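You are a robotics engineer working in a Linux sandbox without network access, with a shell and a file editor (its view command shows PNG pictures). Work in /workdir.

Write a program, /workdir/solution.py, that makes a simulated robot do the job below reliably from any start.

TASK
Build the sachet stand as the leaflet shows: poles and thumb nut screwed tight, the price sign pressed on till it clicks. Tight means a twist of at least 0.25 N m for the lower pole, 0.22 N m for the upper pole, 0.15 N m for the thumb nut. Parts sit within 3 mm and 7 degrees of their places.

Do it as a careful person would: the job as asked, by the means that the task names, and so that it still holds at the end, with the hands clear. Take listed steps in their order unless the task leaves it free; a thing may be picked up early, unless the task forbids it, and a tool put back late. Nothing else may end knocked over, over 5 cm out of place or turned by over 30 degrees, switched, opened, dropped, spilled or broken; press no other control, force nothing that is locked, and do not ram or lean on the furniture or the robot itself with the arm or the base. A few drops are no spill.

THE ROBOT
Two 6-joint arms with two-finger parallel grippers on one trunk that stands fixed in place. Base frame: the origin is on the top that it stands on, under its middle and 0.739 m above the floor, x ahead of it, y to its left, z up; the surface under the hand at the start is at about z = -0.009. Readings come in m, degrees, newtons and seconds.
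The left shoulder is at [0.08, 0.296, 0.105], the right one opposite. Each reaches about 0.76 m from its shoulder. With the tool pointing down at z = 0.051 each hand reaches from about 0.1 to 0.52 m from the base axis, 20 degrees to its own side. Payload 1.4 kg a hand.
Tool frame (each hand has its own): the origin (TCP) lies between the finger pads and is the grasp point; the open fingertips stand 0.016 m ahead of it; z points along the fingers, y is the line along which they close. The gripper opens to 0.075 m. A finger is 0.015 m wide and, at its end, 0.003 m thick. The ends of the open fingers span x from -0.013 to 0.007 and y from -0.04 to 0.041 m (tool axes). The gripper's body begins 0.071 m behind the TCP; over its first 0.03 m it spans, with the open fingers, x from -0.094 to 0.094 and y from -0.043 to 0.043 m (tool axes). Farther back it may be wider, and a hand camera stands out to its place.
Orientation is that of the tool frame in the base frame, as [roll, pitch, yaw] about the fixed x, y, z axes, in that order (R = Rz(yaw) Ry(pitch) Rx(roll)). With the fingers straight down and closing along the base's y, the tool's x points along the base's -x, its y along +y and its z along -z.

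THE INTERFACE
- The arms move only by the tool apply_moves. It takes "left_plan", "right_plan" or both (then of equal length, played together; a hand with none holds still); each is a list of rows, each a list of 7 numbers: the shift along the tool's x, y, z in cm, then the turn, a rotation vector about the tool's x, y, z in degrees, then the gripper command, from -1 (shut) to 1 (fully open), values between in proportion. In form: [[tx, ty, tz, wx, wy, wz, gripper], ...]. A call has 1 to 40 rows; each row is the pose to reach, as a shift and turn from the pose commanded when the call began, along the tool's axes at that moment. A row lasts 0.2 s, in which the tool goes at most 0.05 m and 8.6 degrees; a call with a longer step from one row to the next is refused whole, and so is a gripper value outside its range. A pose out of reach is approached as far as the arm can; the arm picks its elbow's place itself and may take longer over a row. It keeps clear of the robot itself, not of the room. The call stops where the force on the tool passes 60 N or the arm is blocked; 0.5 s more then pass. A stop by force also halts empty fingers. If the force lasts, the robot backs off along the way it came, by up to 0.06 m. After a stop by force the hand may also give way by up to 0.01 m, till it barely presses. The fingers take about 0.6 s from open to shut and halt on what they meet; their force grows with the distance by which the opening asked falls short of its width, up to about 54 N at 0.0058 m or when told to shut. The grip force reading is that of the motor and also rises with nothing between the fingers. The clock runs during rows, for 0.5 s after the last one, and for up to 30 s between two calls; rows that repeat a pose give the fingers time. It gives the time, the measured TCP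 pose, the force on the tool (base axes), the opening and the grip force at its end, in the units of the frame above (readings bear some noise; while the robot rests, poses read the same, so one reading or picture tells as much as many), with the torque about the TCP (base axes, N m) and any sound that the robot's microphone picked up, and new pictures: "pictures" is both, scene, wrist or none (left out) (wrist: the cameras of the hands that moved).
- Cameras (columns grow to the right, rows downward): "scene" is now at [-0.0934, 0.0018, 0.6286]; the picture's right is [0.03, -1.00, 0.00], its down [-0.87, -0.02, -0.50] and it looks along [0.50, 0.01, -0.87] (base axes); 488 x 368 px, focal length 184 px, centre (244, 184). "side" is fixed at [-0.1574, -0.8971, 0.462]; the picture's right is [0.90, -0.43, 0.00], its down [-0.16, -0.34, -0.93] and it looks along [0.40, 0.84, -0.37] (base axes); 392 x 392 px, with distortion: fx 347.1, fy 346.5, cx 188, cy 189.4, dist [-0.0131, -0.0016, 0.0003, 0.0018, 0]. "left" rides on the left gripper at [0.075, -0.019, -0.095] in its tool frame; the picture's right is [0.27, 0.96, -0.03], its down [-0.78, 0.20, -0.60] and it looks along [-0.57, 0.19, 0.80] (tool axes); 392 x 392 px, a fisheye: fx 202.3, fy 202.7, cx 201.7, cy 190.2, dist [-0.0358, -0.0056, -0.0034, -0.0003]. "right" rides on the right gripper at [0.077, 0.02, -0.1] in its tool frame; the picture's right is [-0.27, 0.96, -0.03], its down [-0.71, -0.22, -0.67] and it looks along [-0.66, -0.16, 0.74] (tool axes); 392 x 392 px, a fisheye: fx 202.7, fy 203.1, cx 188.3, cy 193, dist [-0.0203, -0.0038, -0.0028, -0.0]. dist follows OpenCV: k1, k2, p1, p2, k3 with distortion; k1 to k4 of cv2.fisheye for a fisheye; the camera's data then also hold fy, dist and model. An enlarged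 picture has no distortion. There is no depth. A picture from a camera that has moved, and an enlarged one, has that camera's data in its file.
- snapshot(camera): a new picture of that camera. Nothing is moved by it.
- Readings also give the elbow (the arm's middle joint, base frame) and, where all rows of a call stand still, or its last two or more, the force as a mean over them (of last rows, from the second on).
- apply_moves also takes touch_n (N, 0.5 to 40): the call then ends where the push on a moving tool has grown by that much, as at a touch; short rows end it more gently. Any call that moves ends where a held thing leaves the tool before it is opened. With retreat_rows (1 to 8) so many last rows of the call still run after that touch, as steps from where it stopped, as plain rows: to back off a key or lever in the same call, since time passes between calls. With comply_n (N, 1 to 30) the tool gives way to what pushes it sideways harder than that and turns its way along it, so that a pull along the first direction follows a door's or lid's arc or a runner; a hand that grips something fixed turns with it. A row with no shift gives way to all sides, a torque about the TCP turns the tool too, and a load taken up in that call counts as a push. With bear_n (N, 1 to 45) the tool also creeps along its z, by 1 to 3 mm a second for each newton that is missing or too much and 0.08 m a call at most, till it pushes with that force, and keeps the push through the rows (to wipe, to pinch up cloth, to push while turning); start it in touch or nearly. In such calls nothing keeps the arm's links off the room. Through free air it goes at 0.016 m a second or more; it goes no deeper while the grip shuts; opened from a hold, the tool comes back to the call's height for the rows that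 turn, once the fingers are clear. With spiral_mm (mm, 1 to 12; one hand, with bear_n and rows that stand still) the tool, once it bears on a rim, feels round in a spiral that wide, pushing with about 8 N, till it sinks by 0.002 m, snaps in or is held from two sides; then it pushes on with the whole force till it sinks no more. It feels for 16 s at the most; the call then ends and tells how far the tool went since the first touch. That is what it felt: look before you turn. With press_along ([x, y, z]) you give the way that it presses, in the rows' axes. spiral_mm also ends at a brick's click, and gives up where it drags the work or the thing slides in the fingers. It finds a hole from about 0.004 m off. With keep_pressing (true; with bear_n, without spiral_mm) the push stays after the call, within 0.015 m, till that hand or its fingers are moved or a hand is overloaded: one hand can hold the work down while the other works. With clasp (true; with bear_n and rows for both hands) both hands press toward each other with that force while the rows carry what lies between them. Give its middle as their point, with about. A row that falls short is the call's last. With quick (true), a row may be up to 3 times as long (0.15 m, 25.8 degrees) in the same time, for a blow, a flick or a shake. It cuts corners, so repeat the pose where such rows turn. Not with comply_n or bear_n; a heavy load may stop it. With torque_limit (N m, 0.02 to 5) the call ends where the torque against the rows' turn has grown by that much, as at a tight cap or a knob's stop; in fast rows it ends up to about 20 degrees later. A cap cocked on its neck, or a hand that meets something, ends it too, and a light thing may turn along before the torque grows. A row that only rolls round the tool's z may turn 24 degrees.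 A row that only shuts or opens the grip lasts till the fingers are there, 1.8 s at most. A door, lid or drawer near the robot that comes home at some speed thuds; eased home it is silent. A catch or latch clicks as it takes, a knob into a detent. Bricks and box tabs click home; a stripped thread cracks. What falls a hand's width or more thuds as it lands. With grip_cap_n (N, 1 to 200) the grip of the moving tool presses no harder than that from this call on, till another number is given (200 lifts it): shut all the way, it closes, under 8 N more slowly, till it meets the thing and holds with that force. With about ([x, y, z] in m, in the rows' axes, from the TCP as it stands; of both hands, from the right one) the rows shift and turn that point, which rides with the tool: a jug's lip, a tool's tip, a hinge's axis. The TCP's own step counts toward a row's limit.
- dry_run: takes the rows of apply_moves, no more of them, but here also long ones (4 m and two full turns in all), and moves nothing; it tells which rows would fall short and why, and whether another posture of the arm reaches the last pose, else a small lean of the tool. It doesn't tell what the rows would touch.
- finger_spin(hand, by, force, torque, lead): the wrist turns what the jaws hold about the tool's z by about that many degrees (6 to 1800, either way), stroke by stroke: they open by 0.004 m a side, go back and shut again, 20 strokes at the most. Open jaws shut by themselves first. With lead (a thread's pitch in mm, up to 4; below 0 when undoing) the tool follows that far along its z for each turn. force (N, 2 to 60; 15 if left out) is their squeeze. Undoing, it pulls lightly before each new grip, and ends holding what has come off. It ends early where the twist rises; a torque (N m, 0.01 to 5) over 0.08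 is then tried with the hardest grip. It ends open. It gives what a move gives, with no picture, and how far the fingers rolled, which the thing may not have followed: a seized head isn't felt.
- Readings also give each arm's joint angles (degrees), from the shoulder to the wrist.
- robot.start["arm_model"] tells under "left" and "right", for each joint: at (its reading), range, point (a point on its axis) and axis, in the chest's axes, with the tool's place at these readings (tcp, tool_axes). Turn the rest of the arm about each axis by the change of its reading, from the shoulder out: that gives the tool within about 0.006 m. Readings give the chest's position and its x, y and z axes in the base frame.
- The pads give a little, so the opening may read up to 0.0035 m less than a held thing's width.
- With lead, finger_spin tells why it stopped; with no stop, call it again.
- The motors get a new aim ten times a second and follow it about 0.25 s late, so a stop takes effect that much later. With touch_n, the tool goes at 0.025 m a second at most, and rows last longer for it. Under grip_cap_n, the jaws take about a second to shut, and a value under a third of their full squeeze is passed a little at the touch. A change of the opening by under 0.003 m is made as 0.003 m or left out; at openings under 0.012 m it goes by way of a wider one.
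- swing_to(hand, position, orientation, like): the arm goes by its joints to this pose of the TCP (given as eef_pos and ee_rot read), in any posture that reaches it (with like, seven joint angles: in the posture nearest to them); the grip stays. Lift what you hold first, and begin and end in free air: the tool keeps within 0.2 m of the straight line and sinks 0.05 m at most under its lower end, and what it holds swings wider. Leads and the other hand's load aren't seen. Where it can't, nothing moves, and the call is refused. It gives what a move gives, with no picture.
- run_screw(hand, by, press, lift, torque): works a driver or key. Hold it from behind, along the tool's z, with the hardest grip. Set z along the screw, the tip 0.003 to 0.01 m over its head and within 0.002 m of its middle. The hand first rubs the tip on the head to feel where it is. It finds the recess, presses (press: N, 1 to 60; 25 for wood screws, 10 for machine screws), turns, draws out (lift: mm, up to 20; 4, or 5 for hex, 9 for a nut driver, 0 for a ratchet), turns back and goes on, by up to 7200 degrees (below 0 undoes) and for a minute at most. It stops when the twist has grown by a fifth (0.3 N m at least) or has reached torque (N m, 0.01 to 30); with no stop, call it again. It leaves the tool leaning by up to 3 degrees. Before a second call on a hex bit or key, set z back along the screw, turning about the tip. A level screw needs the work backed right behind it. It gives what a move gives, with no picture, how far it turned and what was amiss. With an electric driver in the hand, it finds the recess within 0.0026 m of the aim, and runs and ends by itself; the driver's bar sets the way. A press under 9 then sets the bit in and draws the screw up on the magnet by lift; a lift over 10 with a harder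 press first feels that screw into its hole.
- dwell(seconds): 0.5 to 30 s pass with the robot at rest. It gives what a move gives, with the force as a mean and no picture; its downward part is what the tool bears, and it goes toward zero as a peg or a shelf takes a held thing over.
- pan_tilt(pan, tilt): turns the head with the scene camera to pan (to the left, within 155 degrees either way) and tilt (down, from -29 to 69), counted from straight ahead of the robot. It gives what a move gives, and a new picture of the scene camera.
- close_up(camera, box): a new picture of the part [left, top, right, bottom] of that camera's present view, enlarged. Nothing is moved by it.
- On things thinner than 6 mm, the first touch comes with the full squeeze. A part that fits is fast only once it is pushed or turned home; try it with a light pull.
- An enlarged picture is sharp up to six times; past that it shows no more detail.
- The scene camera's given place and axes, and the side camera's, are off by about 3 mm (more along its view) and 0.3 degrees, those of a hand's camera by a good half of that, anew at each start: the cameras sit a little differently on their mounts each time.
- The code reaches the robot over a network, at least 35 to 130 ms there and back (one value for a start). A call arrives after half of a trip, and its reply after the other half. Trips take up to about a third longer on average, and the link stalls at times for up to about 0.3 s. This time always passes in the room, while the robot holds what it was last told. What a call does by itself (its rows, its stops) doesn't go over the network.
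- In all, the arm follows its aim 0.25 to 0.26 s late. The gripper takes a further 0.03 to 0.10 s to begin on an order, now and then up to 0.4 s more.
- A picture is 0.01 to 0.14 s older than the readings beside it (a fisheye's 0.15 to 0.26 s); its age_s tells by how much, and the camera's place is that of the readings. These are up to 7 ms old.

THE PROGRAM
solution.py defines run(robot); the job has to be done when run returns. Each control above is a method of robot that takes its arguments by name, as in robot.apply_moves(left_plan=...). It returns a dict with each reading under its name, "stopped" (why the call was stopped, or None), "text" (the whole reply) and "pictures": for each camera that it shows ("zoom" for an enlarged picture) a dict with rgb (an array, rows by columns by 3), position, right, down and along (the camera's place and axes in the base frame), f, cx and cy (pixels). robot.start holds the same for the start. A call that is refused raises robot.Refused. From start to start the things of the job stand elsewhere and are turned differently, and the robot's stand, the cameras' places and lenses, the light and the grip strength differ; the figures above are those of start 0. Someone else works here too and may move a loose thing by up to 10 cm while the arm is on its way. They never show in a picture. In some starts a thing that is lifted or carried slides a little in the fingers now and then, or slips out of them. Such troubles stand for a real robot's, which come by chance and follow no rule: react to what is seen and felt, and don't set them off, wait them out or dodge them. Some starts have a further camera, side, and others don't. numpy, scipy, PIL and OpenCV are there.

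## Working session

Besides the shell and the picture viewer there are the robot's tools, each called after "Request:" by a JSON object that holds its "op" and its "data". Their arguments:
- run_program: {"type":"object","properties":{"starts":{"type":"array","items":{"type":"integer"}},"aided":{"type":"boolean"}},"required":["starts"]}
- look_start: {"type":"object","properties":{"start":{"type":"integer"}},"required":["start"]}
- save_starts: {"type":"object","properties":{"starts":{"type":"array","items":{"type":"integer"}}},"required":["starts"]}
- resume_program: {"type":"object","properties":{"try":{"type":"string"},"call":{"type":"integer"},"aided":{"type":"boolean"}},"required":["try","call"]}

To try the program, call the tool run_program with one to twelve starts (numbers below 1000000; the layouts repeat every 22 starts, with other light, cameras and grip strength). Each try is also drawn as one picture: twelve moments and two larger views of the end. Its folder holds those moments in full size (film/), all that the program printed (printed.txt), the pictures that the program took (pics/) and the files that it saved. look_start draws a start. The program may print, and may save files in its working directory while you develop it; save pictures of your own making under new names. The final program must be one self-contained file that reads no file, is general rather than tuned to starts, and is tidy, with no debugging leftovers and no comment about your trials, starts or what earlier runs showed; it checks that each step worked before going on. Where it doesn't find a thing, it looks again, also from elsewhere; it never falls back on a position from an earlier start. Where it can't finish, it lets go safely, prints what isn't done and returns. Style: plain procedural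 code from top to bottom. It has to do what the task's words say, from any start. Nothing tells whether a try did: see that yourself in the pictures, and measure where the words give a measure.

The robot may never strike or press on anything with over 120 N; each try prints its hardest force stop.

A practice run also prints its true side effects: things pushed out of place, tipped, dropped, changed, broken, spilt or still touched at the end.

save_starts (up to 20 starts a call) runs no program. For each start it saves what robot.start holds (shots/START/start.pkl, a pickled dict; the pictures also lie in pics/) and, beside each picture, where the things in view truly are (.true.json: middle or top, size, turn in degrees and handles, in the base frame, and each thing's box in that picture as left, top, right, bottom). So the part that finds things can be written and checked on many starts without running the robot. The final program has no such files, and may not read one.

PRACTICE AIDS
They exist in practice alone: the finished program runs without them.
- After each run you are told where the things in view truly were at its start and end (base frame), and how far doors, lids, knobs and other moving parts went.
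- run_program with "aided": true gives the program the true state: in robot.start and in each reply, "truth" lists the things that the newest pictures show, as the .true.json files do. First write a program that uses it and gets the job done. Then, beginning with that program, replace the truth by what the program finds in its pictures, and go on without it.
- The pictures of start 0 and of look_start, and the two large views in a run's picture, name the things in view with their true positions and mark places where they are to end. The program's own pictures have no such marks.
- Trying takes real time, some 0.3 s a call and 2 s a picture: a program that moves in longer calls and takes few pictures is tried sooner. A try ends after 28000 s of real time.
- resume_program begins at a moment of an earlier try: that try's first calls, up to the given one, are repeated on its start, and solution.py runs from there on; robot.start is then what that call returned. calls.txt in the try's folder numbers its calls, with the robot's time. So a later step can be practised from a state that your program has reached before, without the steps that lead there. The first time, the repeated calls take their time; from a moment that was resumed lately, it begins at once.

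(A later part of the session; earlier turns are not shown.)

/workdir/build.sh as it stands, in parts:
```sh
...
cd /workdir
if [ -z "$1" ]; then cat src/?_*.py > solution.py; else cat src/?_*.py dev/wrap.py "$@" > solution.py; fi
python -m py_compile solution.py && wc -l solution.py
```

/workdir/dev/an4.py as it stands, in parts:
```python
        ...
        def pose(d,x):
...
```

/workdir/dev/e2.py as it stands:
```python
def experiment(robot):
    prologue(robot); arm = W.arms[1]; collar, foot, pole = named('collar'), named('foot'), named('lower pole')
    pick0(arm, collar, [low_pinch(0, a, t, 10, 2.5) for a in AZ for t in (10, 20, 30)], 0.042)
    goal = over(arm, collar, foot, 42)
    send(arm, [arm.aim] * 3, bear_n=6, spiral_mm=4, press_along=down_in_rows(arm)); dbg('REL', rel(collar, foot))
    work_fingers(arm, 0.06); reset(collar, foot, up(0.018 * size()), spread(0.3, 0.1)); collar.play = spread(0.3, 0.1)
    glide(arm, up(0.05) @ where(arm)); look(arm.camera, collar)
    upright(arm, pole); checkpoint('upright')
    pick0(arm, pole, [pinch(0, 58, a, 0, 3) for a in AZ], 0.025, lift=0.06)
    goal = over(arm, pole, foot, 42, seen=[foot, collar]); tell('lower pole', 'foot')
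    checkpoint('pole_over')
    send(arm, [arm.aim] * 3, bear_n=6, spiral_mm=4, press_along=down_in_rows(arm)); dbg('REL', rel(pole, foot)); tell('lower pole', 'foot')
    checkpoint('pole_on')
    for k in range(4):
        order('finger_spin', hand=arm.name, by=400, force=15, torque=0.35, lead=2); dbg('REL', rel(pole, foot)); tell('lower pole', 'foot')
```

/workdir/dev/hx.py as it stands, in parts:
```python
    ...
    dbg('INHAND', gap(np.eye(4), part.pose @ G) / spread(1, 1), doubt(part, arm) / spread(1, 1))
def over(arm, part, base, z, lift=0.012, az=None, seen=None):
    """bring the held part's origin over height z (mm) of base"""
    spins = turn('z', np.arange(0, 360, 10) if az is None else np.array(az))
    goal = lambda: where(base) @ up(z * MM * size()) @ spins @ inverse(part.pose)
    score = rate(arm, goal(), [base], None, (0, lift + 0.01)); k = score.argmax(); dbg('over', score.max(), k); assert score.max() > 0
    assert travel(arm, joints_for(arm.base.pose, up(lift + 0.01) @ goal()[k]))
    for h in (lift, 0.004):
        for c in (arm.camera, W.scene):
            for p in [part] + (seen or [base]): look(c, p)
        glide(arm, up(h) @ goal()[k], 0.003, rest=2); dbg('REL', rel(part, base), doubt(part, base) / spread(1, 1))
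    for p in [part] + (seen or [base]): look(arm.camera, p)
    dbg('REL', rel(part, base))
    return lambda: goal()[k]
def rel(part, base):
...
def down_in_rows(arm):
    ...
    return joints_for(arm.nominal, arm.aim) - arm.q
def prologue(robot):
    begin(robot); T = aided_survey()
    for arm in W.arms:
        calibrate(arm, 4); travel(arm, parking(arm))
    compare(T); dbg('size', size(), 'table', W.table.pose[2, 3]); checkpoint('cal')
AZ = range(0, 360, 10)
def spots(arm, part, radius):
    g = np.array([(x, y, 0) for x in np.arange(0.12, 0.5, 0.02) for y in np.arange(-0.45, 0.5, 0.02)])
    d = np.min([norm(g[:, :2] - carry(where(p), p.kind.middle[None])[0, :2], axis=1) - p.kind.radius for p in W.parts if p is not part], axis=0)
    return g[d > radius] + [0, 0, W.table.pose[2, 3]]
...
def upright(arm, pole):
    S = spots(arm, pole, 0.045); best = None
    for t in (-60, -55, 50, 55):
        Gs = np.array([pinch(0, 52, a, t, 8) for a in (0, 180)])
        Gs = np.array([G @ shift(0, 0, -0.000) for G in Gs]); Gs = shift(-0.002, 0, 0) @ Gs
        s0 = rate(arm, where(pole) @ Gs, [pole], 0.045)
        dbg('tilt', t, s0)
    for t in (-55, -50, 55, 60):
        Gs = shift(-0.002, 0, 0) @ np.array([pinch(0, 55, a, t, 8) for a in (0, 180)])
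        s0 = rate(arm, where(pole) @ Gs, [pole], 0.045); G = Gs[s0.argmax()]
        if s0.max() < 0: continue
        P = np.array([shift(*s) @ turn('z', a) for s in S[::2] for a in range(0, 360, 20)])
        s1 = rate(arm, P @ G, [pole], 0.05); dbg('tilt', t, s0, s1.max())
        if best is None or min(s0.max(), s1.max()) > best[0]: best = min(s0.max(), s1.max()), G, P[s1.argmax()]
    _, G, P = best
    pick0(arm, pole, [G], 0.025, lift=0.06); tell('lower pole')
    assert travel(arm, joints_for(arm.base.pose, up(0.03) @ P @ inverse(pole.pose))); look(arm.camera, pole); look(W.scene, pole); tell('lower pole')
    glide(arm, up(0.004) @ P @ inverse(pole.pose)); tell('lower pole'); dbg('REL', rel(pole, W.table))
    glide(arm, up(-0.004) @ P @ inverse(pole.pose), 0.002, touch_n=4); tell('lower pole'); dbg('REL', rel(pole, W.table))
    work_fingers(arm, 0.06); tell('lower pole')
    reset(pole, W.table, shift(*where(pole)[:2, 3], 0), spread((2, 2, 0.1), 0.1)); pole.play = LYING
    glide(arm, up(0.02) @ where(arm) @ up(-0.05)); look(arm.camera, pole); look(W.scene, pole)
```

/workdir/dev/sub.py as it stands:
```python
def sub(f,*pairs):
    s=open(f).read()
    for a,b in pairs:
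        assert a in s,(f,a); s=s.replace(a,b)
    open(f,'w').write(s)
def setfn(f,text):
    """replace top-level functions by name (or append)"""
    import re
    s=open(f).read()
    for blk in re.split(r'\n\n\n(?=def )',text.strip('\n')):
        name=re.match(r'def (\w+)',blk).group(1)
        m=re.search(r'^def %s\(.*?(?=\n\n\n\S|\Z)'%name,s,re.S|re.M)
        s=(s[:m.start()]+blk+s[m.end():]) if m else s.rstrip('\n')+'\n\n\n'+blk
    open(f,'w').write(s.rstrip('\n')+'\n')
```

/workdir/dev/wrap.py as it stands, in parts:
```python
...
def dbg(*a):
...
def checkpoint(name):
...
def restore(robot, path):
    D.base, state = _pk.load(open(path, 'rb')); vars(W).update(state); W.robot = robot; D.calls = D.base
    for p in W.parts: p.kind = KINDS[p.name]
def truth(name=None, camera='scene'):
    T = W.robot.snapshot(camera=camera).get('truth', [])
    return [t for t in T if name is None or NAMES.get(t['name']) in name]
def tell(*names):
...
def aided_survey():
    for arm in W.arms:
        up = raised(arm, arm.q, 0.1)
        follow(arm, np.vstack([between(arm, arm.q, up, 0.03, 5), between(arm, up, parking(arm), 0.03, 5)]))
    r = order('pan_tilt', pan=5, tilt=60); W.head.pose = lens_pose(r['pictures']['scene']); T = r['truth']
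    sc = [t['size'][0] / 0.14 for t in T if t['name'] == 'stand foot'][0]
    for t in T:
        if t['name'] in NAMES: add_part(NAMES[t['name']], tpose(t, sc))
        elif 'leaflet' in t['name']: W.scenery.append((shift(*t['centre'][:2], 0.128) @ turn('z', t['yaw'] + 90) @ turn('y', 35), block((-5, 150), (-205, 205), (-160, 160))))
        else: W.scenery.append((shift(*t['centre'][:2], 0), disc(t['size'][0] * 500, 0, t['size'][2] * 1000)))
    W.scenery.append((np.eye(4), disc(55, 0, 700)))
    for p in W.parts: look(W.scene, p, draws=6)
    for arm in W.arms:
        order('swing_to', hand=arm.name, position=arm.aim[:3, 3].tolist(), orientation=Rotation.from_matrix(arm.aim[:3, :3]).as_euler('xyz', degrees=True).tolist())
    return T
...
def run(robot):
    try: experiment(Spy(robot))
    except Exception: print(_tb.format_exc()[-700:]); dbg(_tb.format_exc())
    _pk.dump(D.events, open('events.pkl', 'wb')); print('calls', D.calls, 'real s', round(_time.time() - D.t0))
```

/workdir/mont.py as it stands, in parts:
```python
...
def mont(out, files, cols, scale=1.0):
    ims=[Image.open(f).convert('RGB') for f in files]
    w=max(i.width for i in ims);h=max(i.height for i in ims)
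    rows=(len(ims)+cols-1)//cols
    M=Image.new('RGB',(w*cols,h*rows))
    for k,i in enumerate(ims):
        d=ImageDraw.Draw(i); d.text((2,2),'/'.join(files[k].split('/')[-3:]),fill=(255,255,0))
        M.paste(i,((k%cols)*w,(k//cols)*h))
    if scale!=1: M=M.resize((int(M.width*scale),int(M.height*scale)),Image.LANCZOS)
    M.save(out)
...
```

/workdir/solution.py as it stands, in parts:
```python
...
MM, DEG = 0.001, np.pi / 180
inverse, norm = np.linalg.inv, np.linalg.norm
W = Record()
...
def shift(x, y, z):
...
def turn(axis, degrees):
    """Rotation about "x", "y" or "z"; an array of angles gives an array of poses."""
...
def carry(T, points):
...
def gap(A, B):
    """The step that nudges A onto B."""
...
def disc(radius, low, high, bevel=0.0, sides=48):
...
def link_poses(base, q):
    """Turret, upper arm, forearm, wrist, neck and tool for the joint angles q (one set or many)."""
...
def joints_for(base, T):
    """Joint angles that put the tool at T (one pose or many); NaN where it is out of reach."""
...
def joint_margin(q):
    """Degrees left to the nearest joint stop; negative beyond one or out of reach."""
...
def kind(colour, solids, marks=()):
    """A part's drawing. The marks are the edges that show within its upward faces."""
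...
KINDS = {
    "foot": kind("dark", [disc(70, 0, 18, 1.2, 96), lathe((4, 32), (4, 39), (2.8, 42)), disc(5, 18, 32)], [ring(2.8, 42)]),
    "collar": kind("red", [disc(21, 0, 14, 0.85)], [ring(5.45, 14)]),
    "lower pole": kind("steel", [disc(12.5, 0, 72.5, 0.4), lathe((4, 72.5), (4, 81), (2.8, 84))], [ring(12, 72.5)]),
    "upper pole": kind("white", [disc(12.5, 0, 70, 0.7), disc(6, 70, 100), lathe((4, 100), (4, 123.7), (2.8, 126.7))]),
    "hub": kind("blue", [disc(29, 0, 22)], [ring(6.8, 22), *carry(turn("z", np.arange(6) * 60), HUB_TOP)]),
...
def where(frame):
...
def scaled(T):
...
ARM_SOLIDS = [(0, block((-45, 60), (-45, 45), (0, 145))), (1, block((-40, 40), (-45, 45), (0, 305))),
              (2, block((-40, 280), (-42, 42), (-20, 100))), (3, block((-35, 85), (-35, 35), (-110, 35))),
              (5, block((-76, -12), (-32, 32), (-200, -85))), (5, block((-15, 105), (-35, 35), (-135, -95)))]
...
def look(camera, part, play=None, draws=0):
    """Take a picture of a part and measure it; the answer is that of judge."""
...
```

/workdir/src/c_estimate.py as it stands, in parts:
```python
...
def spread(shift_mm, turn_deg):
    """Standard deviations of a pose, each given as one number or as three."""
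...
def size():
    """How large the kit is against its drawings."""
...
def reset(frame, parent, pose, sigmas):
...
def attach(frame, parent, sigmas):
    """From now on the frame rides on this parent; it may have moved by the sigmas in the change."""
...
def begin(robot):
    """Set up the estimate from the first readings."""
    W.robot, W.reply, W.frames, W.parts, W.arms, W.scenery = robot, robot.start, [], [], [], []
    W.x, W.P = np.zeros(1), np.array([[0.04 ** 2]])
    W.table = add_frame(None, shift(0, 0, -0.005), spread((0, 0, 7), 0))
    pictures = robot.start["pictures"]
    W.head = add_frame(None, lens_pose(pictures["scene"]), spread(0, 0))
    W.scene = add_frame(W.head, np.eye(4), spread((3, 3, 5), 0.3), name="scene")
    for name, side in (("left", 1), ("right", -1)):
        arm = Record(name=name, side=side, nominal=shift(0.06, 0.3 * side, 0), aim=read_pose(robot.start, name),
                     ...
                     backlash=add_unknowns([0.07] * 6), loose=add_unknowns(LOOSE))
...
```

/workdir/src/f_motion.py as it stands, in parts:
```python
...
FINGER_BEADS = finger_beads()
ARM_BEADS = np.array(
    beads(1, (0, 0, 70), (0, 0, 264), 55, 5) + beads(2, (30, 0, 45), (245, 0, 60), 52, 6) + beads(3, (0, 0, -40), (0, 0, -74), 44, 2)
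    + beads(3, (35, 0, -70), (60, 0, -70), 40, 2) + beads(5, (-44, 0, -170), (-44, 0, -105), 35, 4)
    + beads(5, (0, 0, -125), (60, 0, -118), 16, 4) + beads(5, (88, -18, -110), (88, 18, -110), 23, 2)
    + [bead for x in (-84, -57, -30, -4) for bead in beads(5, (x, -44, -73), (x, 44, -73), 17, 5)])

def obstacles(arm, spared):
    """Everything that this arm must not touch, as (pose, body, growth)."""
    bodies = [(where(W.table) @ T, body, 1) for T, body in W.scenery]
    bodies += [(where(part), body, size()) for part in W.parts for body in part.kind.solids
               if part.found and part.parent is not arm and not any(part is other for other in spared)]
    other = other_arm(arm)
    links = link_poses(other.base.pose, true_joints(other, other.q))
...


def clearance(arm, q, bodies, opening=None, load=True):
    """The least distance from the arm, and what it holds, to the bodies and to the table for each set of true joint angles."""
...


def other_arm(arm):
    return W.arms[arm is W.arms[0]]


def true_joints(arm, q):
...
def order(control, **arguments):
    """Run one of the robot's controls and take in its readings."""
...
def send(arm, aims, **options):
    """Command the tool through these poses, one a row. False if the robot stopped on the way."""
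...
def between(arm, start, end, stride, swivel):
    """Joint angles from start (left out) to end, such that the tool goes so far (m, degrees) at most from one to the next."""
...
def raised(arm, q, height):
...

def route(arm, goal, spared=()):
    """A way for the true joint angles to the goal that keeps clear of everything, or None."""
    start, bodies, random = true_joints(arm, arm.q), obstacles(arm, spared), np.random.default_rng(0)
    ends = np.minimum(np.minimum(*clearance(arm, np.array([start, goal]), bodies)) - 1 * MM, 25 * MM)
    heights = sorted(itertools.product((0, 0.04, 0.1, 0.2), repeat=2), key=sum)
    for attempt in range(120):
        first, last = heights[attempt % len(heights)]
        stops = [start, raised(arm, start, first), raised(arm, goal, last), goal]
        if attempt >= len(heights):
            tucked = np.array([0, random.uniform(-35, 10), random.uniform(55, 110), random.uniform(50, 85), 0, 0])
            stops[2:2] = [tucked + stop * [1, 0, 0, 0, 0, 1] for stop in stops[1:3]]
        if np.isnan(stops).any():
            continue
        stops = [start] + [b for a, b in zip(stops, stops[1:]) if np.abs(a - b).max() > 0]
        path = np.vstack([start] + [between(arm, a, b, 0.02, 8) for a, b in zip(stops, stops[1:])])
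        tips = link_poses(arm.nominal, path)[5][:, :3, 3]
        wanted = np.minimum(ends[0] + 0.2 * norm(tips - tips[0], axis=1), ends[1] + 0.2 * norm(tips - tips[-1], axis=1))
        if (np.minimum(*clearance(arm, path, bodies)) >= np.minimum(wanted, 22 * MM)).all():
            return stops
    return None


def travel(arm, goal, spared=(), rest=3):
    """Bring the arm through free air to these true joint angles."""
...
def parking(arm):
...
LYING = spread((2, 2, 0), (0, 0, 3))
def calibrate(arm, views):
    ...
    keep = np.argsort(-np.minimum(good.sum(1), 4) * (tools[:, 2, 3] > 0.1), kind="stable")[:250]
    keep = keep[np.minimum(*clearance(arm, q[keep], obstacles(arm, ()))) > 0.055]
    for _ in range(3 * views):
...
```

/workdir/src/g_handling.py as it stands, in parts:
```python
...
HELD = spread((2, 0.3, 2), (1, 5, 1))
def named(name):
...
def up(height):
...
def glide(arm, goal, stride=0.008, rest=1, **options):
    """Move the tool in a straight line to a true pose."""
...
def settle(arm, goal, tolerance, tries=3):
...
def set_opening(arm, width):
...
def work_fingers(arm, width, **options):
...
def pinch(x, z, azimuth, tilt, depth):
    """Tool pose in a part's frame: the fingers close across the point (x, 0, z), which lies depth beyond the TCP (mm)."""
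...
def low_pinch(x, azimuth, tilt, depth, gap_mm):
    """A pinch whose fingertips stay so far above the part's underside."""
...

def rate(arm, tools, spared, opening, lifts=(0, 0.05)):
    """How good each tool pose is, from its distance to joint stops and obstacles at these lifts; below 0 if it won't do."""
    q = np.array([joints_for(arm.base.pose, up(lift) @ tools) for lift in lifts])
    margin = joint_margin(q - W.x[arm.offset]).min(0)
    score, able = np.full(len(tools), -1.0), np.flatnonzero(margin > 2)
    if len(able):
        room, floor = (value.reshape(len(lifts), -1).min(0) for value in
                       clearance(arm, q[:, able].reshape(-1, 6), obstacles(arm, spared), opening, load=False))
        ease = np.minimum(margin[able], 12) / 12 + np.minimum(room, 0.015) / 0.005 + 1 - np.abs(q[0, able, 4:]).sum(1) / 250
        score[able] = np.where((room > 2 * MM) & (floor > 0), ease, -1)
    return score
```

```bash
cd /workdir && python - <<'E'
import sys; sys.path.insert(0,'dev')
from sub import *
s=open('src/f_motion.py').read()
a=s.index('def clearance('); b=s.index('def other_arm(')
s=s[:a]+'''def distance_to(bodies, points):
    nearest = np.full(points.shape[:-1], np.inf)
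    for T, body, growth in bodies:
        off = np.abs((points - T[..., None, :3, 3]) @ T[..., :3, :3] - body.middle * growth)
        x, y, z = (np.hypot(off[..., 0], off[..., 1]), 0, off[..., 2]) if body.turned else np.moveaxis(off, -1, 0)
        x, y, z = (value - half * growth for value, half in zip((x, y, z), body.half))
        outside = np.sqrt(np.maximum(x, 0) ** 2 + np.maximum(y, 0) ** 2 + np.maximum(z, 0) ** 2)
        nearest = np.minimum(nearest, outside + np.minimum(np.maximum(np.maximum(x, y), z), 0))
    return nearest


def clearance(arm, q, bodies, opening=None, load=True):
    """For each set of true joint angles, the least distance to the bodies, to the table and to the robot itself."""
    links = link_poses(arm.base.pose, np.atleast_2d(q))
    finger = FINGER_BEADS + [0, (arm.opening if opening is None else opening) / 2, 0, 0]
    hand = [finger, finger * [1, -1, 1, 1]]
    for part in W.parts:
        if part.parent is arm and load:
            points = carry(scaled(part.pose), part.kind.corners[::max(3, len(part.kind.corners) // 24) | 1])
            hand.append(np.c_[points, np.zeros(len(points))])
    groups = [(k, ARM_BEADS[ARM_BEADS[:, 0] == k, 1:] * MM) for k in (1, 2, 3, 5)] + [(5, np.vstack(hand))]
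    points = np.concatenate([carry(links[k], group[:, :3]) for k, group in groups], axis=1)
    radii, wrist = np.concatenate([group[:, 3] for _, group in groups]), (ARM_BEADS[:, 0] < 3).sum()
    own = distance_to(MAST, points)
    own[:, wrist:] = np.minimum(own[:, wrist:], distance_to([(links[k], body, 1) for k, body in ARM_SOLIDS[:2]], points[:, wrist:]))
    return [(distance - radii).min(1) for distance in (distance_to(bodies, points), points[..., 2] - W.table.pose[2, 3], own)]


'''+s[b:]
s=s.replace('np.minimum(*clearance(arm, np.array([start, goal]), bodies))','np.min(clearance(arm, np.array([start, goal]), bodies), axis=0)').replace('np.minimum(*clearance(arm, path, bodies))','np.min(clearance(arm, path, bodies), axis=0)').replace('np.minimum(*clearance(arm, q[keep], obstacles(arm, ())))','np.min(clearance(arm, q[keep], obstacles(arm, ())), axis=0)')
s=s.replace('\n\n\ndef obstacles','\nMAST = [(np.eye(4), disc(50, 0, 100), 1), (shift(0, 0, 0.1) @ turn("y", -14), disc(30, 0, 600), 1)]\n\n\ndef obstacles')
open('src/f_motion.py','w').write(s)
setfn('src/f_motion.py','''
def route(arm, goal, spared=()):
    """Stops for the true joint angles on a way to the goal that keeps clear of everything, or None."""
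    start, bodies, random = true_joints(arm, arm.q), obstacles(arm, spared), np.random.default_rng(0)
    ends = np.array(clearance(arm, np.array([start, goal]), bodies)) - 1 * MM
    heights = sorted(itertools.product((0, 0.04, 0.1, 0.2), repeat=2), key=sum)
    for attempt in range(120):
        first, last = heights[attempt % len(heights)]
        stops = [start, raised(arm, start, first), raised(arm, goal, last), goal]
        if attempt >= len(heights):
            tucked = np.array([0, random.uniform(-35, 10), random.uniform(55, 110), random.uniform(50, 85), 0, 0])
            stops[2:2] = [tucked + stop * [1, 0, 0, 0, 0, 1] for stop in stops[1:3]]
        if np.isnan(stops).any():
            continue
        stops = [start] + [b for a, b in zip(stops, stops[1:]) if np.abs(a - b).max() > 0]
        path = np.vstack([start] + [between(arm, a, b, 0.02, 8) for a, b in zip(stops, stops[1:])])
        tips = link_poses(arm.nominal, path)[5][:, :3, 3]
        wanted = np.minimum(ends[:, :1] + 0.2 * norm(tips - tips[0], axis=1), ends[:, 1:] + 0.2 * norm(tips - tips[-1], axis=1))
        wanted[2] = min(ends[2].min(), 15 * MM)
        if (clearance(arm, path, bodies) >= np.minimum(wanted, 22 * MM)).all():
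            return stops
    return None
''')
setfn('src/g_handling.py','''
def rate(arm, tools, spared, opening, lifts=(0, 0.05)):
    """How good each tool pose is, from its distance to joint stops and obstacles at these lifts; below 0 if it won't do."""
    q = np.array([joints_for(arm.base.pose, up(lift) @ tools) for lift in lifts])
    margin = joint_margin(q - W.x[arm.offset]).min(0)
    score, able = np.full(len(tools), -1.0), np.flatnonzero(margin > 2)
    if len(able):
        room, floor, own = (value.reshape(len(lifts), -1).min(0) for value in
                            clearance(arm, q[:, able].reshape(-1, 6), obstacles(arm, spared), opening, load=False))
        ease = np.minimum(margin[able], 12) / 12 + 1 - np.abs(q[0, able, 4:]).sum(1) / 250
        space = np.minimum(np.minimum(room, (own + 0.015) * 0.4), 0.015) / 0.005
        score[able] = np.where((room > 2 * MM) & (floor > 0) & (space > 0), ease + space, -1)
    return score
''')
sub('dev/wrap.py',("    W.scenery.append((np.eye(4), disc(55, 0, 700)))\n",""),("print(_tb.format_exc()[-700:])","print(_tb.format_exc()[-200:])"))
sub('dev/e2.py',('prologue(robot)',"restore(robot,'/workdir/runs/010_start0/ck_cal.pkl')"))
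sub('dev/hx.py',('''    for t in (-60, -55, 50, 55):
        Gs = np.array([pinch(0, 52, a, t, 8) for a in (0, 180)])
        Gs = np.array([G @ shift(0, 0, -0.000) for G in Gs]); Gs = shift(-0.002, 0, 0) @ Gs
        s0 = rate(arm, where(pole) @ Gs, [pole], 0.045)
        dbg('tilt', t, s0)
''',''),("    _, G, P = best\n","    dbg('best', best and best[0]); _, G, P = best\n"))
sub('dev/e2.py',("upright(arm, pole);","travel(arm, parking(arm)); upright(W.arms[0], pole); travel(W.arms[0], parking(W.arms[0]));"))
E
cat > tmp/t.py <<'E'
exec(open('solution.py').read())
restore(None,'runs/010_start0/ck_cal.pkl'); pole=named('lower pole')
for arm in W.arms:
  for t in (-90,-70,-65,-60,-55,-50,55,60,65): print(arm.name,t,rate(arm,where(pole)@shift(-.002,0,0)@np.array([pinch(0,55,a,t,8) for a in (0,180)]),[pole],.045))
E
./build.sh dev/hx.py dev/e2.py; python tmp/t.py; grep -c . runs/010_start0/calls.txt; sed -n 60,64p runs/010_start0/calls.txt
```

```text
1022 solution.py
left -90 [-1. -1.]
left -70 [-1. -1.]
left -65 [-1. -1.]
left -60 [-1. -1.]
left -55 [-1. -1.]
left -50 [-1. -1.]
left 55 [-1. -1.]
left 60 [-1. -1.]
left 65 [-1. -1.]
right -90 [-1.    4.95]
right -70 [-1.    4.54]
right -65 [-1.    4.04]
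right -60 [-1.    3.62]
right -55 [-1.    3.28]
right -50 [-1.    3.02]
right 55 [-1. -1.]
right 60 [-1. -1.]
right 65 [-1. -1.]
101
60 73.8 s close_up
61 73.9 s close_up
62 78.3 s apply_moves
63 82.5 s apply_moves
64 82.6 s close_up
```

```bash
cd /workdir && cat >> src/g_handling.py <<'E'


def all_round(grasps):
    return (turn("z", np.arange(0, 360, 15))[:, None] @ np.array(grasps)).reshape(-1, 4, 4)


def grasps_of(part):
    """Every way to take the part off the table."""
    if part.name == "hook":
        return np.array([low_pinch(35, azimuth, tilt, 8, 3) for azimuth in (0, 180) for tilt in (-25, -12, 0, 12, 25)])
    if part.name.endswith("pole"):
        aslant = [pinch(2 * np.sign(tilt), 56, 0, tilt, 11) for tilt in (-60, -55, -50, 55, 60, 65)]
        across = [pinch(0, 40, 0, tilt, 7) for tilt in (-110, -90, -70, 70, 90, 110)]
        return all_round([pinch(0, 58, 0, tilt, 8) for tilt in (0, 15, 30)] + aslant + across)
    return all_round([low_pinch(0, 0, tilt, 11, max(1.5, part.kind.height / MM - 15)) for tilt in (-20, 0, 15, 30)])


def span(part):
    """How wide the fingers open for the part."""
    return min(0.075, (0.008 if part.name == "hook" else 2 * part.kind.solids[0].half[0]) * size() + 0.018)


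def rate_grasps(arm, part, poses, grasps):
    """Scores, poses by grasps, for taking the part where it would lie."""
    tools = (np.reshape(poses, (-1, 1, 4, 4)) @ grasps).reshape(-1, 4, 4)
    score, level = np.full(len(tools), -1.0), (np.abs(tools[:, 2, 1]) < 0.1) & (tools[:, 2, 2] < -0.35)
    score[level] = rate(arm, tools[level], [part], span(part))
    return score.reshape(-1, len(grasps))


def lying(part):
    return shift(-part.kind.middle[2] * size(), 0, part.kind.solids[0].half[0] * size()) @ turn("y", 90)


def free_places(part, rest, count):
    """Poses on bare table, between the arms, where the part could rest in this way."""
    spots = W.random.uniform([0.15, -0.32, 0], [0.42, 0.32, 0], (40 * count, 3)) + [0, 0, W.table.pose[2, 3] + 0.005]
    room = distance_to(things([part]) + MAST, spots) - (part.kind.radius if rest[2, 2] < 0.5 or part.name == "hook" else 0.025)
    spots = spots[np.argsort(-np.minimum(room, 0.03), kind="stable")[:count]]
    centred = shift(*-carry(rest, part.kind.middle[None])[0, :2], 0) @ rest
    return np.array([where(W.table) @ shift(x, y, 0) @ turn("z", W.random.uniform(0, 360)) @ centred for x, y, _ in spots])


def best_transfer(part, pose, places, worth):
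    """The best way to move the part from a pose to each of the places, as (score, arm, grasp, place), best first."""
    options = []
    for arm in W.arms:
        grasps = grasps_of(part)
        here = rate_grasps(arm, part, pose, grasps)[0]
        some = [k for k in np.argsort(-here - W.random.uniform(0, 1, len(here)))[:12] if here[k] > 0]
        if some:
            score = np.minimum(np.minimum(rate_grasps(arm, part, places, grasps[some]), here[some]), worth[:, None])
            options += [(row.max(), arm, grasps[some[row.argmax()]], place) for row, place in zip(score, places) if row.max() > 0]
    return sorted(options, key=lambda option: -option[0])


def plan_transfer(part, arm, finals):
    """The first move of those that bring the part to where the arm can take it by one of the final grasps."""
    goals = free_places(part, np.eye(4), 160)
    worth = rate_grasps(arm, part, goals, finals[::1 + len(finals) // 9]).max(1)
    goals, worth = goals[worth > 2], worth[worth > 2]
    options = best_transfer(part, where(part), goals, worth)[:1]
    if options and options[0][0] > 3.5:
        return options[0]
    rests = [np.eye(4)] if where(part)[2, 2] > 0.5 or part.name == "hook" else [lying(part)]
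    halts = np.vstack([free_places(part, rest, 60) for rest in rests])
    for score, mover, grasp, place in best_transfer(part, where(part), halts, np.full(len(halts), 9))[:30]:
        if options and max(option[0] for option in options) >= min(score - 0.5, 3.4):
            break
        options += [(min(score, onward[0]) - 0.5, mover, grasp, place) for onward in best_transfer(part, place, goals, worth)[:1]]
    return max(options, key=lambda option: option[0], default=None)


def go_to(arm, tool, spared=()):
    q = joints_for(arm.base.pose, tool)
    return joint_margin(q) > -8 and travel(arm, q, spared)


def pick(arm, part, grasp):
    """Take the part off the table by this grasp and lift it."""
    set_opening(arm, span(part))
    if not go_to(arm, up(0.05) @ where(part) @ grasp) or not look(arm.camera, part, draws=4):
        return False
    glide(arm, up(0.02) @ where(part) @ grasp, rest=2)
    if look(arm.camera, part) is False:
        return False
    glide(arm, where(part) @ grasp, 0.005)
    settle(arm, where(part) @ grasp, 1.2 * MM)
    work_fingers(arm, 0)
    attach(part, arm, spread((0.7, 2, 0.5), (1.5, 1, 1.5)))
    part.play = HELD
    glide(arm, up(0.05) @ where(arm), rest=2)
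    return bool(look(arm.camera, part, draws=6))


def set_down(arm, part, place):
    """Put the held part on the table at this pose and take the hand away."""
    if not go_to(arm, up(0.03) @ place @ inverse(part.pose)):
        return False
    look(arm.camera, part, draws=6)
    look(W.scene, part)
    glide(arm, up(0.005) @ place @ inverse(part.pose))
    glide(arm, up(-0.006) @ place @ inverse(part.pose), 0.0015, touch_n=3)
    place = shift(*(where(part) - place)[:2, 3], 0) @ place
    work_fingers(arm, span(part))
    reset(part, W.table, inverse(where(W.table)) @ place, spread((2, 2, 0.2), (0.1, 0.1, 3)))
    part.play = LYING
    glide(arm, up(0.05) @ where(arm), rest=2)
    return bool(look(arm.camera, part, draws=6))
E
python - <<'E'
import sys; sys.path.insert(0,'dev')
from sub import *
sub('src/f_motion.py',('''def obstacles(arm, spared):
    """Everything that this arm must not touch, as (pose, body, growth)."""
    bodies = [(where(W.table) @ T, body, 1) for T, body in W.scenery]
    bodies += [(where(part), body, size()) for part in W.parts for body in part.kind.solids
               if part.found and part.parent is not arm and not any(part is other for other in spared)]
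''','''def things(spared):
    """What stands on and round the table, as (pose, body, growth)."""
    return [(where(W.table) @ T, body, 1) for T, body in W.scenery] + [
        (where(part), body, size()) for part in W.parts for body in part.kind.solids
        if part.found and not any(part is other for other in spared)]


def obstacles(arm, spared):
    """Everything that this arm must not touch."""
    bodies = things([*spared] + [part for part in W.parts if part.parent is arm])
'''))
sub('src/c_estimate.py',('W.x, W.P = np.zeros(1), np.array([[0.04 ** 2]])','W.x, W.P, W.random = np.zeros(1), np.array([[0.04 ** 2]]), np.random.default_rng(0)'))
sub('dev/wrap.py',("    for p in W.parts: p.kind = KINDS[p.name]\n","    for p in W.parts: p.kind = KINDS[p.name]\n    W.random = np.random.default_rng(0)\n"))
s=open('dev/hx.py').read(); s=s[s.index('def over('):s.index('def spots(')]
s+='''def fetch0(arm, part, finals):
    finals = np.array(finals)
    for _ in range(4):
        sc = rate_grasps(arm, part, where(part), finals)[0]; dbg('direct', part.name, sc.max())
        if sc.max() > 2:
            assert pick(arm, part, finals[sc.argmax()]); dbg('INHAND', gap(np.eye(4), part.pose @ finals[sc.argmax()]) / spread(1, 1)); return
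        t0 = _time.time(); score, mover, G, place = plan_transfer(part, arm, finals); dbg('transfer', score, mover.name, G[2, 2], place[:3, 3], place[2, 2], _time.time() - t0)
        if mover is not arm: travel(arm, parking(arm))
        assert pick(mover, part, G); tell(part.name); ok = set_down(mover, part, place); tell(part.name); assert ok
        if mover is not arm: travel(mover, parking(mover))
'''
open('dev/hx.py','w').write(s)
E
cat > dev/e2.py <<'E'
def experiment(robot):
    restore(robot,'/workdir/runs/010_start0/ck_cal.pkl'); arm = W.arms[1]; collar, foot, pole = named('collar'), named('foot'), named('lower pole')
    fetch0(arm, collar, all_round([low_pinch(0, 0, t, 10, 2.5) for t in (10, 20, 30)]))
    goal = over(arm, collar, foot, 42)
    send(arm, [arm.aim] * 3, bear_n=6, spiral_mm=4, press_along=down_in_rows(arm)); dbg('REL', rel(collar, foot))
    work_fingers(arm, 0.06); reset(collar, foot, up(0.018 * size()), spread(0.3, 0.1)); collar.play = spread(0.3, 0.1)
    glide(arm, up(0.05) @ where(arm)); look(arm.camera, collar)
    fetch0(arm, pole, all_round([pinch(0, 58, 0, 0, 3)]))
    goal = over(arm, pole, foot, 42, seen=[foot, collar]); tell('lower pole', 'foot')
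    checkpoint('pole_over')
    send(arm, [arm.aim] * 3, bear_n=6, spiral_mm=4, press_along=down_in_rows(arm)); dbg('REL', rel(pole, foot)); tell('lower pole', 'foot')
    checkpoint('pole_on')
    for k in range(4):
        order('finger_spin', hand=arm.name, by=400, force=15, torque=0.35, lead=2); dbg('REL', rel(pole, foot)); tell('lower pole', 'foot')
E
./build.sh dev/hx.py dev/e2.py
cat > tmp/t.py <<'E'
exec(open('solution.py').read())
restore(None,'runs/010_start0/ck_cal.pkl'); pole=named('lower pole')
for k in range(2):
    t=_time.time(); s,a,G,P=plan_transfer(pole,W.arms[1],all_round([pinch(0,58,0,0,3)])); print(s,a.name,G[2,2],P[:3,3],P[2,2],_time.time()-t,joints_for(a.base.pose,where(pole)@G),joints_for(a.base.pose,P@G)); pole.pose=inverse(where(W.table))@P
E
python tmp/t.py
```

```text
1108 solution.py
4.0709505566548065 right -1.8369701987210297e-16 [ 0.19 -0.11  0.01] 6.123233995736766e-17 0.17669153213500977 [ 45.97   8.35 122.69  49.24   0.28  11.39] [ 51.65  -1.15 132.82  48.57   0.31  62.62]
4.5713641997838605 right -0.42261826174069933 [ 0.23 -0.1  -0.01] 1.0 0.12909436225891113 [  6.96   2.2  138.72  47.36  23.85 -71.02] [ 68.19 -30.28 164.45  -8.92 -42.09 -25.5 ]
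```

Request:
{"op": "resume_program", "data": {"try": "010_start0", "call": 62, "aided": true}}

```text
start 0: the program ran to its end; ended at 156 s after 56 calls; force stops 0; side effects: sachet low is still touched; picture: runs/012_start0/film.png
truly, at the start (base frame, m): stand foot middle [0.367, -0.145, 0.012], turned 101.0 degrees; collar middle [0.339, 0.037, -0.002], turned -59.0 degrees; slotted hub middle [0.352, 0.192, 0.002], turned -12.0 degrees; hook arm middle [0.099, 0.002, 0.004], turned 108.0 degrees; hook arm middle [0.166, -0.24, 0.004], turned -36.0 degrees; hook arm middle [0.249, -0.004, 0.004], turned -110.0 degrees; hook arm middle [0.221, 0.103, 0.004], turned -138.0 degrees; hook arm middle [0.139, -0.024, 0.004], turned -87.0 degrees; hook arm middle [0.466, 0.037, 0.004], turned -115.0 degrees; hub cover middle [0.413, -0.403, -0.005], turned 106.0 degrees; lower pole middle [0.209, -0.133, 0.004], turned -123.0 degrees; upper pole middle [0.492, -0.244, 0.054], turned -118.0 degrees; thumb nut middle [0.262, -0.29, -0.003], turned 159.0 degrees; price sign middle [0.176, -0.353, 0.008], turned 105.0 degrees; rosette middle [0.347, -0.512, 0.0], turned -44.0 degrees; rosette middle [0.428, -0.551, 0.0], turned -125.0 degrees
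truly, at the end (base frame, m): stand foot middle [0.367, -0.145, 0.012], turned 101.0 degrees; collar middle [0.36, -0.162, 0.03], turned -42.0 degrees; slotted hub middle [0.352, 0.192, 0.002], turned -12.0 degrees; hook arm middle [0.099, 0.002, 0.004], turned 108.0 degrees; hook arm middle [0.166, -0.24, 0.004], turned -36.0 degrees; hook arm middle [0.249, -0.004, 0.004], turned -110.0 degrees; hook arm middle [0.221, 0.103, 0.004], turned -138.0 degrees; hook arm middle [0.139, -0.024, 0.004], turned -87.0 degrees; hook arm middle [0.466, 0.037, 0.004], turned -115.0 degrees; hub cover middle [0.413, -0.403, -0.005], turned 106.0 degrees; lower pole middle [0.196, -0.156, 0.054], turned -155.0 degrees; upper pole middle [0.492, -0.244, 0.054], turned -118.0 degrees; thumb nut middle [0.262, -0.29, -0.003], turned 159.0 degrees; price sign middle [0.176, -0.353, 0.008], turned 105.0 degrees; plug-in bulb middle [0.164, -0.479, 0.001], turned -46.0 degrees; plug-in bulb middle [0.213, -0.498, 0.001], turned -106.0 degrees
           ~~~~~~~~~~~~^^
Refused: row 5 steps farther than a row can; nothing moved

calls 117 real s 120
```

```bash
cd /workdir && d=$(ls -td runs/* | head -1); echo $d; sed -n '/direct lower/,$p' $d/dbg.txt | grep -vE "apply_moves.*_plan': [0-9]+\} .* [0-9.]+$" | cut -c1-420 | sed 's/ deg \[.*//' | head -80
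```

```text
runs/012_start0
[88] direct lower pole -1.0
[88] transfer 4.082736730714302 right -1.8369701987210297e-16 [ 0.19 -0.11  0.01] 6.123233995736766e-17 0.21907281875610352
[90] fit right lower pole sup 0.44 sh 1.00 sur 17 mm [1.6 3.1 3.4]
[92] fit right lower pole sup 0.40 sh 1.00 sur 4 mm [ 0.   0.9 -0.1]
[99] fit right lower pole sup 0.48 sh 0.58 sur 39 mm [ 1.4 -2.3 -6.4]
[100] TRUTH lower pole [0.202, -0.137, 0.049] yaw 135.0 tilt 90 [0.036, 0.063]
[102] fit right lower pole sup 0.48 sh 0.59 sur 1 mm [-0.2  0.1 -0.5]
[104]    apply_moves {'right_plan': 11, 'touch_n': 3} t 141.2 [0.2018, -0.1759, 0.0103] F [0.1, 0.2, 3.6] M [0.19, 0.01, 0.0] w 0.0238 53.9 stopped in row 4 (right hand): the force on the tool changed by as much as was asked; the commanded pose now lies on the row's line, as far along as the tool got
[107] fit right lower pole sup 0.36 sh 1.00 sur 16 mm [1.2 2.7 4.5]
[108] TRUTH lower pole [0.193, -0.157, 0.004] yaw -156.0 tilt 90 [-0.01, 0.017]
[108] direct lower pole -1.0
[108] transfer 4.3938865307283095 right -0.5735764363510464 [ 0.34 -0.28 -0.01] 1.0 0.08560323715209961
[110] fit right lower pole sup 0.49 sh 1.00 sur 22 mm [ 0.8  0.8 -1.8]
[112] fit right lower pole sup 0.44 sh 1.00 sur 11 mm [ 0.5  1.5 -0.1]
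[116] fit right lower pole sup 0.47 sh 0.81 sur 5 mm [-0.7  0.6  2.3]
[117] TRUTH lower pole [0.196, -0.156, 0.054] yaw -155.0 tilt 90 [0.041, 0.068]
[117] REFUSED apply_moves row 5 steps farther than a row can; nothing moved
[117] Traceback (most recent call last):
  File "solution.py", line 1053, in run
    try: experiment(Spy(robot))
         ~~~~~~~~~~^^^^^^^^^^^^
  File "solution.py", line 1102, in experiment
    fetch0(arm, pole, all_round([pinch(0, 58, 0, 0, 3)]))
    ~~~~~~^^^^^^^^^^^^^^^^^^^^^^^^^^^^^^^^^^^^^^^^^^^^^^^
  File "solution.py", line 1093, in fetch0
    assert pick(mover, part, G); tell(part.name); ok = set_down(mover, part, place); tell(part.name); assert ok
                                                       ~~~~~~~~^^^^^^^^^^^^^^^^^^^^
  File "solution.py", line 959, in set_down
    if not go_to(arm, up(0.03) @ place @ inverse(part.pose)):
           ~~~~~^^^^^^^^^^^^^^^^^^^^^^^^^^^^^^^^^^^^^^^^^^^^
  File "solution.py", line 937, in go_to
    return joint_margin(q) > -8 and travel(arm, q, spared)
                                    ~~~~~~^^^^^^^^^^^^^^^^
  File "solution.py", line 754, in travel
    return follow(arm, np.vstack([between(arm, a, b, 0.032, 5) for a, b in zip([arm.q] + stops[1:], stops[1:] or stops)]), rest)
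  File "solution.py", line 712, in follow
    if not send(arm, link_poses(arm.nominal, np.array(aims + aims[-1:] * rest))[5], **options):
           ~~~~^^^^^^^^^^^^^^^^^^^^^^^^^^^^^^^^^^^^^^^^^^^^^^^^^^^^^^^^^^^^^^^^^^^^^^^^^^^^^^^
  File "solution.py", line 689, in send
    if order("apply_moves", **{arm.name + "_plan": rows}, **options)["stopped"]:
       ~~~~~^^^^^^^^^^^^^^^^^^^^^^^^^^^^^^^^^^^^^^^^^^^^^^^^^^^^^^^^
  File "solution.py", line 674, in order
    W.reply = getattr(W.robot, control)(**arguments)
              ~~~~~~~~~~~~~~~~~~~~~~~~~^^^^^^^^^^^^^
  File "solution.py", line 986, in call
    try: r = getattr(self._r, name)(**kw)
             ~~~~~~~~~~~~~~~~~~~~~~^^^^^^
           ~~~~~~~~~~~~^^
Refused: row 5 steps farther than a row can; nothing moved
```

```bash
cd /workdir && d=runs/012_start0; sed -n '1,/direct lower/p' $d/dbg.txt | cut -c1-330 | sed 's/ deg \[.*//' | tail -22; sed -i "s|d.text((2,2),'/'.join(files\[k\].split('/')\[-3:\]),fill=(255,255,0))|d.text((2,i.height-12),files[k].split('/')[-1],fill=(255,255,0))|" mont.py; python mont.py tmp/a.png 4 0.9 $d/fit_008[348]* $d/fit_009[09]* $d/fit_0107* $d/fit_011[06]*
```

```text
[72]    apply_moves {'right_plan': 12} t 94.9 [0.361, -0.1556, 0.0712] F [-0.6, -0.8, 0.1] M [0.0, 0.07, 0.02] w 0.04 54.4
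[73] fit right collar sup 0.68 sh 0.74 sur 1 mm [-0.   0.  -0.7]
[74] fit right foot sup 0.32 sh 0.75 sur 11 mm [ 0.2 -0.   3. ]
[75] fit scene collar sup 0.77 sh 0.45 sur 8 mm [-0.3 -0.6  0. ]
[76] fit scene foot sup 0.30 sh 0.63 sur 18 mm [-1.4 -1.5  0.8]
[77]    apply_moves {'right_plan': 6} t 97.2 [0.364, -0.1557, 0.0616] F [-0.5, 0.3, 0.9] M [0.02, 0.04, -0.02] w 0.04 54.1
[77] REL [  0.5   0.5  54.1  -0.4  -0.1 170. ] [0.41 0.71 0.69 0.44 0.48 3.33]
[78] fit right collar sup 0.67 sh 0.75 sur 1 mm [ 0.   0.  -0.5]
[79] fit right foot sup 0.35 sh 0.74 sur 5 mm [-0.4 -0.3  1. ]
[80] fit scene collar sup 0.79 sh 0.44 sur 6 mm [-0.1  0.3  0.1]
[81] fit scene foot sup 0.37 sh 0.58 sur 35 mm [ 2.3  1.4 -0.8]
[82]    apply_moves {'right_plan': 6} t 99.4 [0.3623, -0.16, 0.0526] F [-0.1, 0.1, -0.5] M [-0.04, 0.02, -0.05] w 0.04 54.5
[82] REL [ -0.3  -1.6  45.5   0.1  -0.1 169.9] [0.68 0.82 0.62 0.39 0.4  3.75]
[83] fit right collar sup 0.68 sh 0.76 sur 1 mm [ 0.   0.  -0.4]
[84] fit right foot sup 0.50 sh 0.71 sur 35 mm [ 0.9 -0.3  3.6]
[84] REL [ -2.5  -2.8  46.8  -0.1  -0.  169. ]
[85]    apply_moves {'right_plan': 3, 'bear_n': 6, 'spiral_mm': 4, 'press_along': [0.17, 0.0, 0.98]} t 117.1 [0.3623, -0.1594, 0.05] F [0.6, 0.0, 6.1] M [0.09, -0.08, 0.0] w 0.0399 54.0 the right tool went since the first touch: [0.0002, -0.0003, -0.0003]
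[85] REL [ -2.1  -2.1  44.6  -1.1  -1.6 169.5]
[86]    apply_moves {'right_plan': 2} t 118.3 [0.3598, -0.1612, 0.0476] F [-0.4, -0.4, 1.0] M [-0.03, -0.01, 0.02] w 0.06 0.2
[87]    apply_moves {'right_plan': 8} t 120.5 [0.3528, -0.1655, 0.0917] F [0.2, 0.0, -0.7] M [0.01, 0.0, 0.0] w 0.0599 0.0
[88] fit right collar sup 0.07 sh 0.94 sur 22 mm [-3.7  0.8  0.4]
[88] direct lower pole -1.0
```

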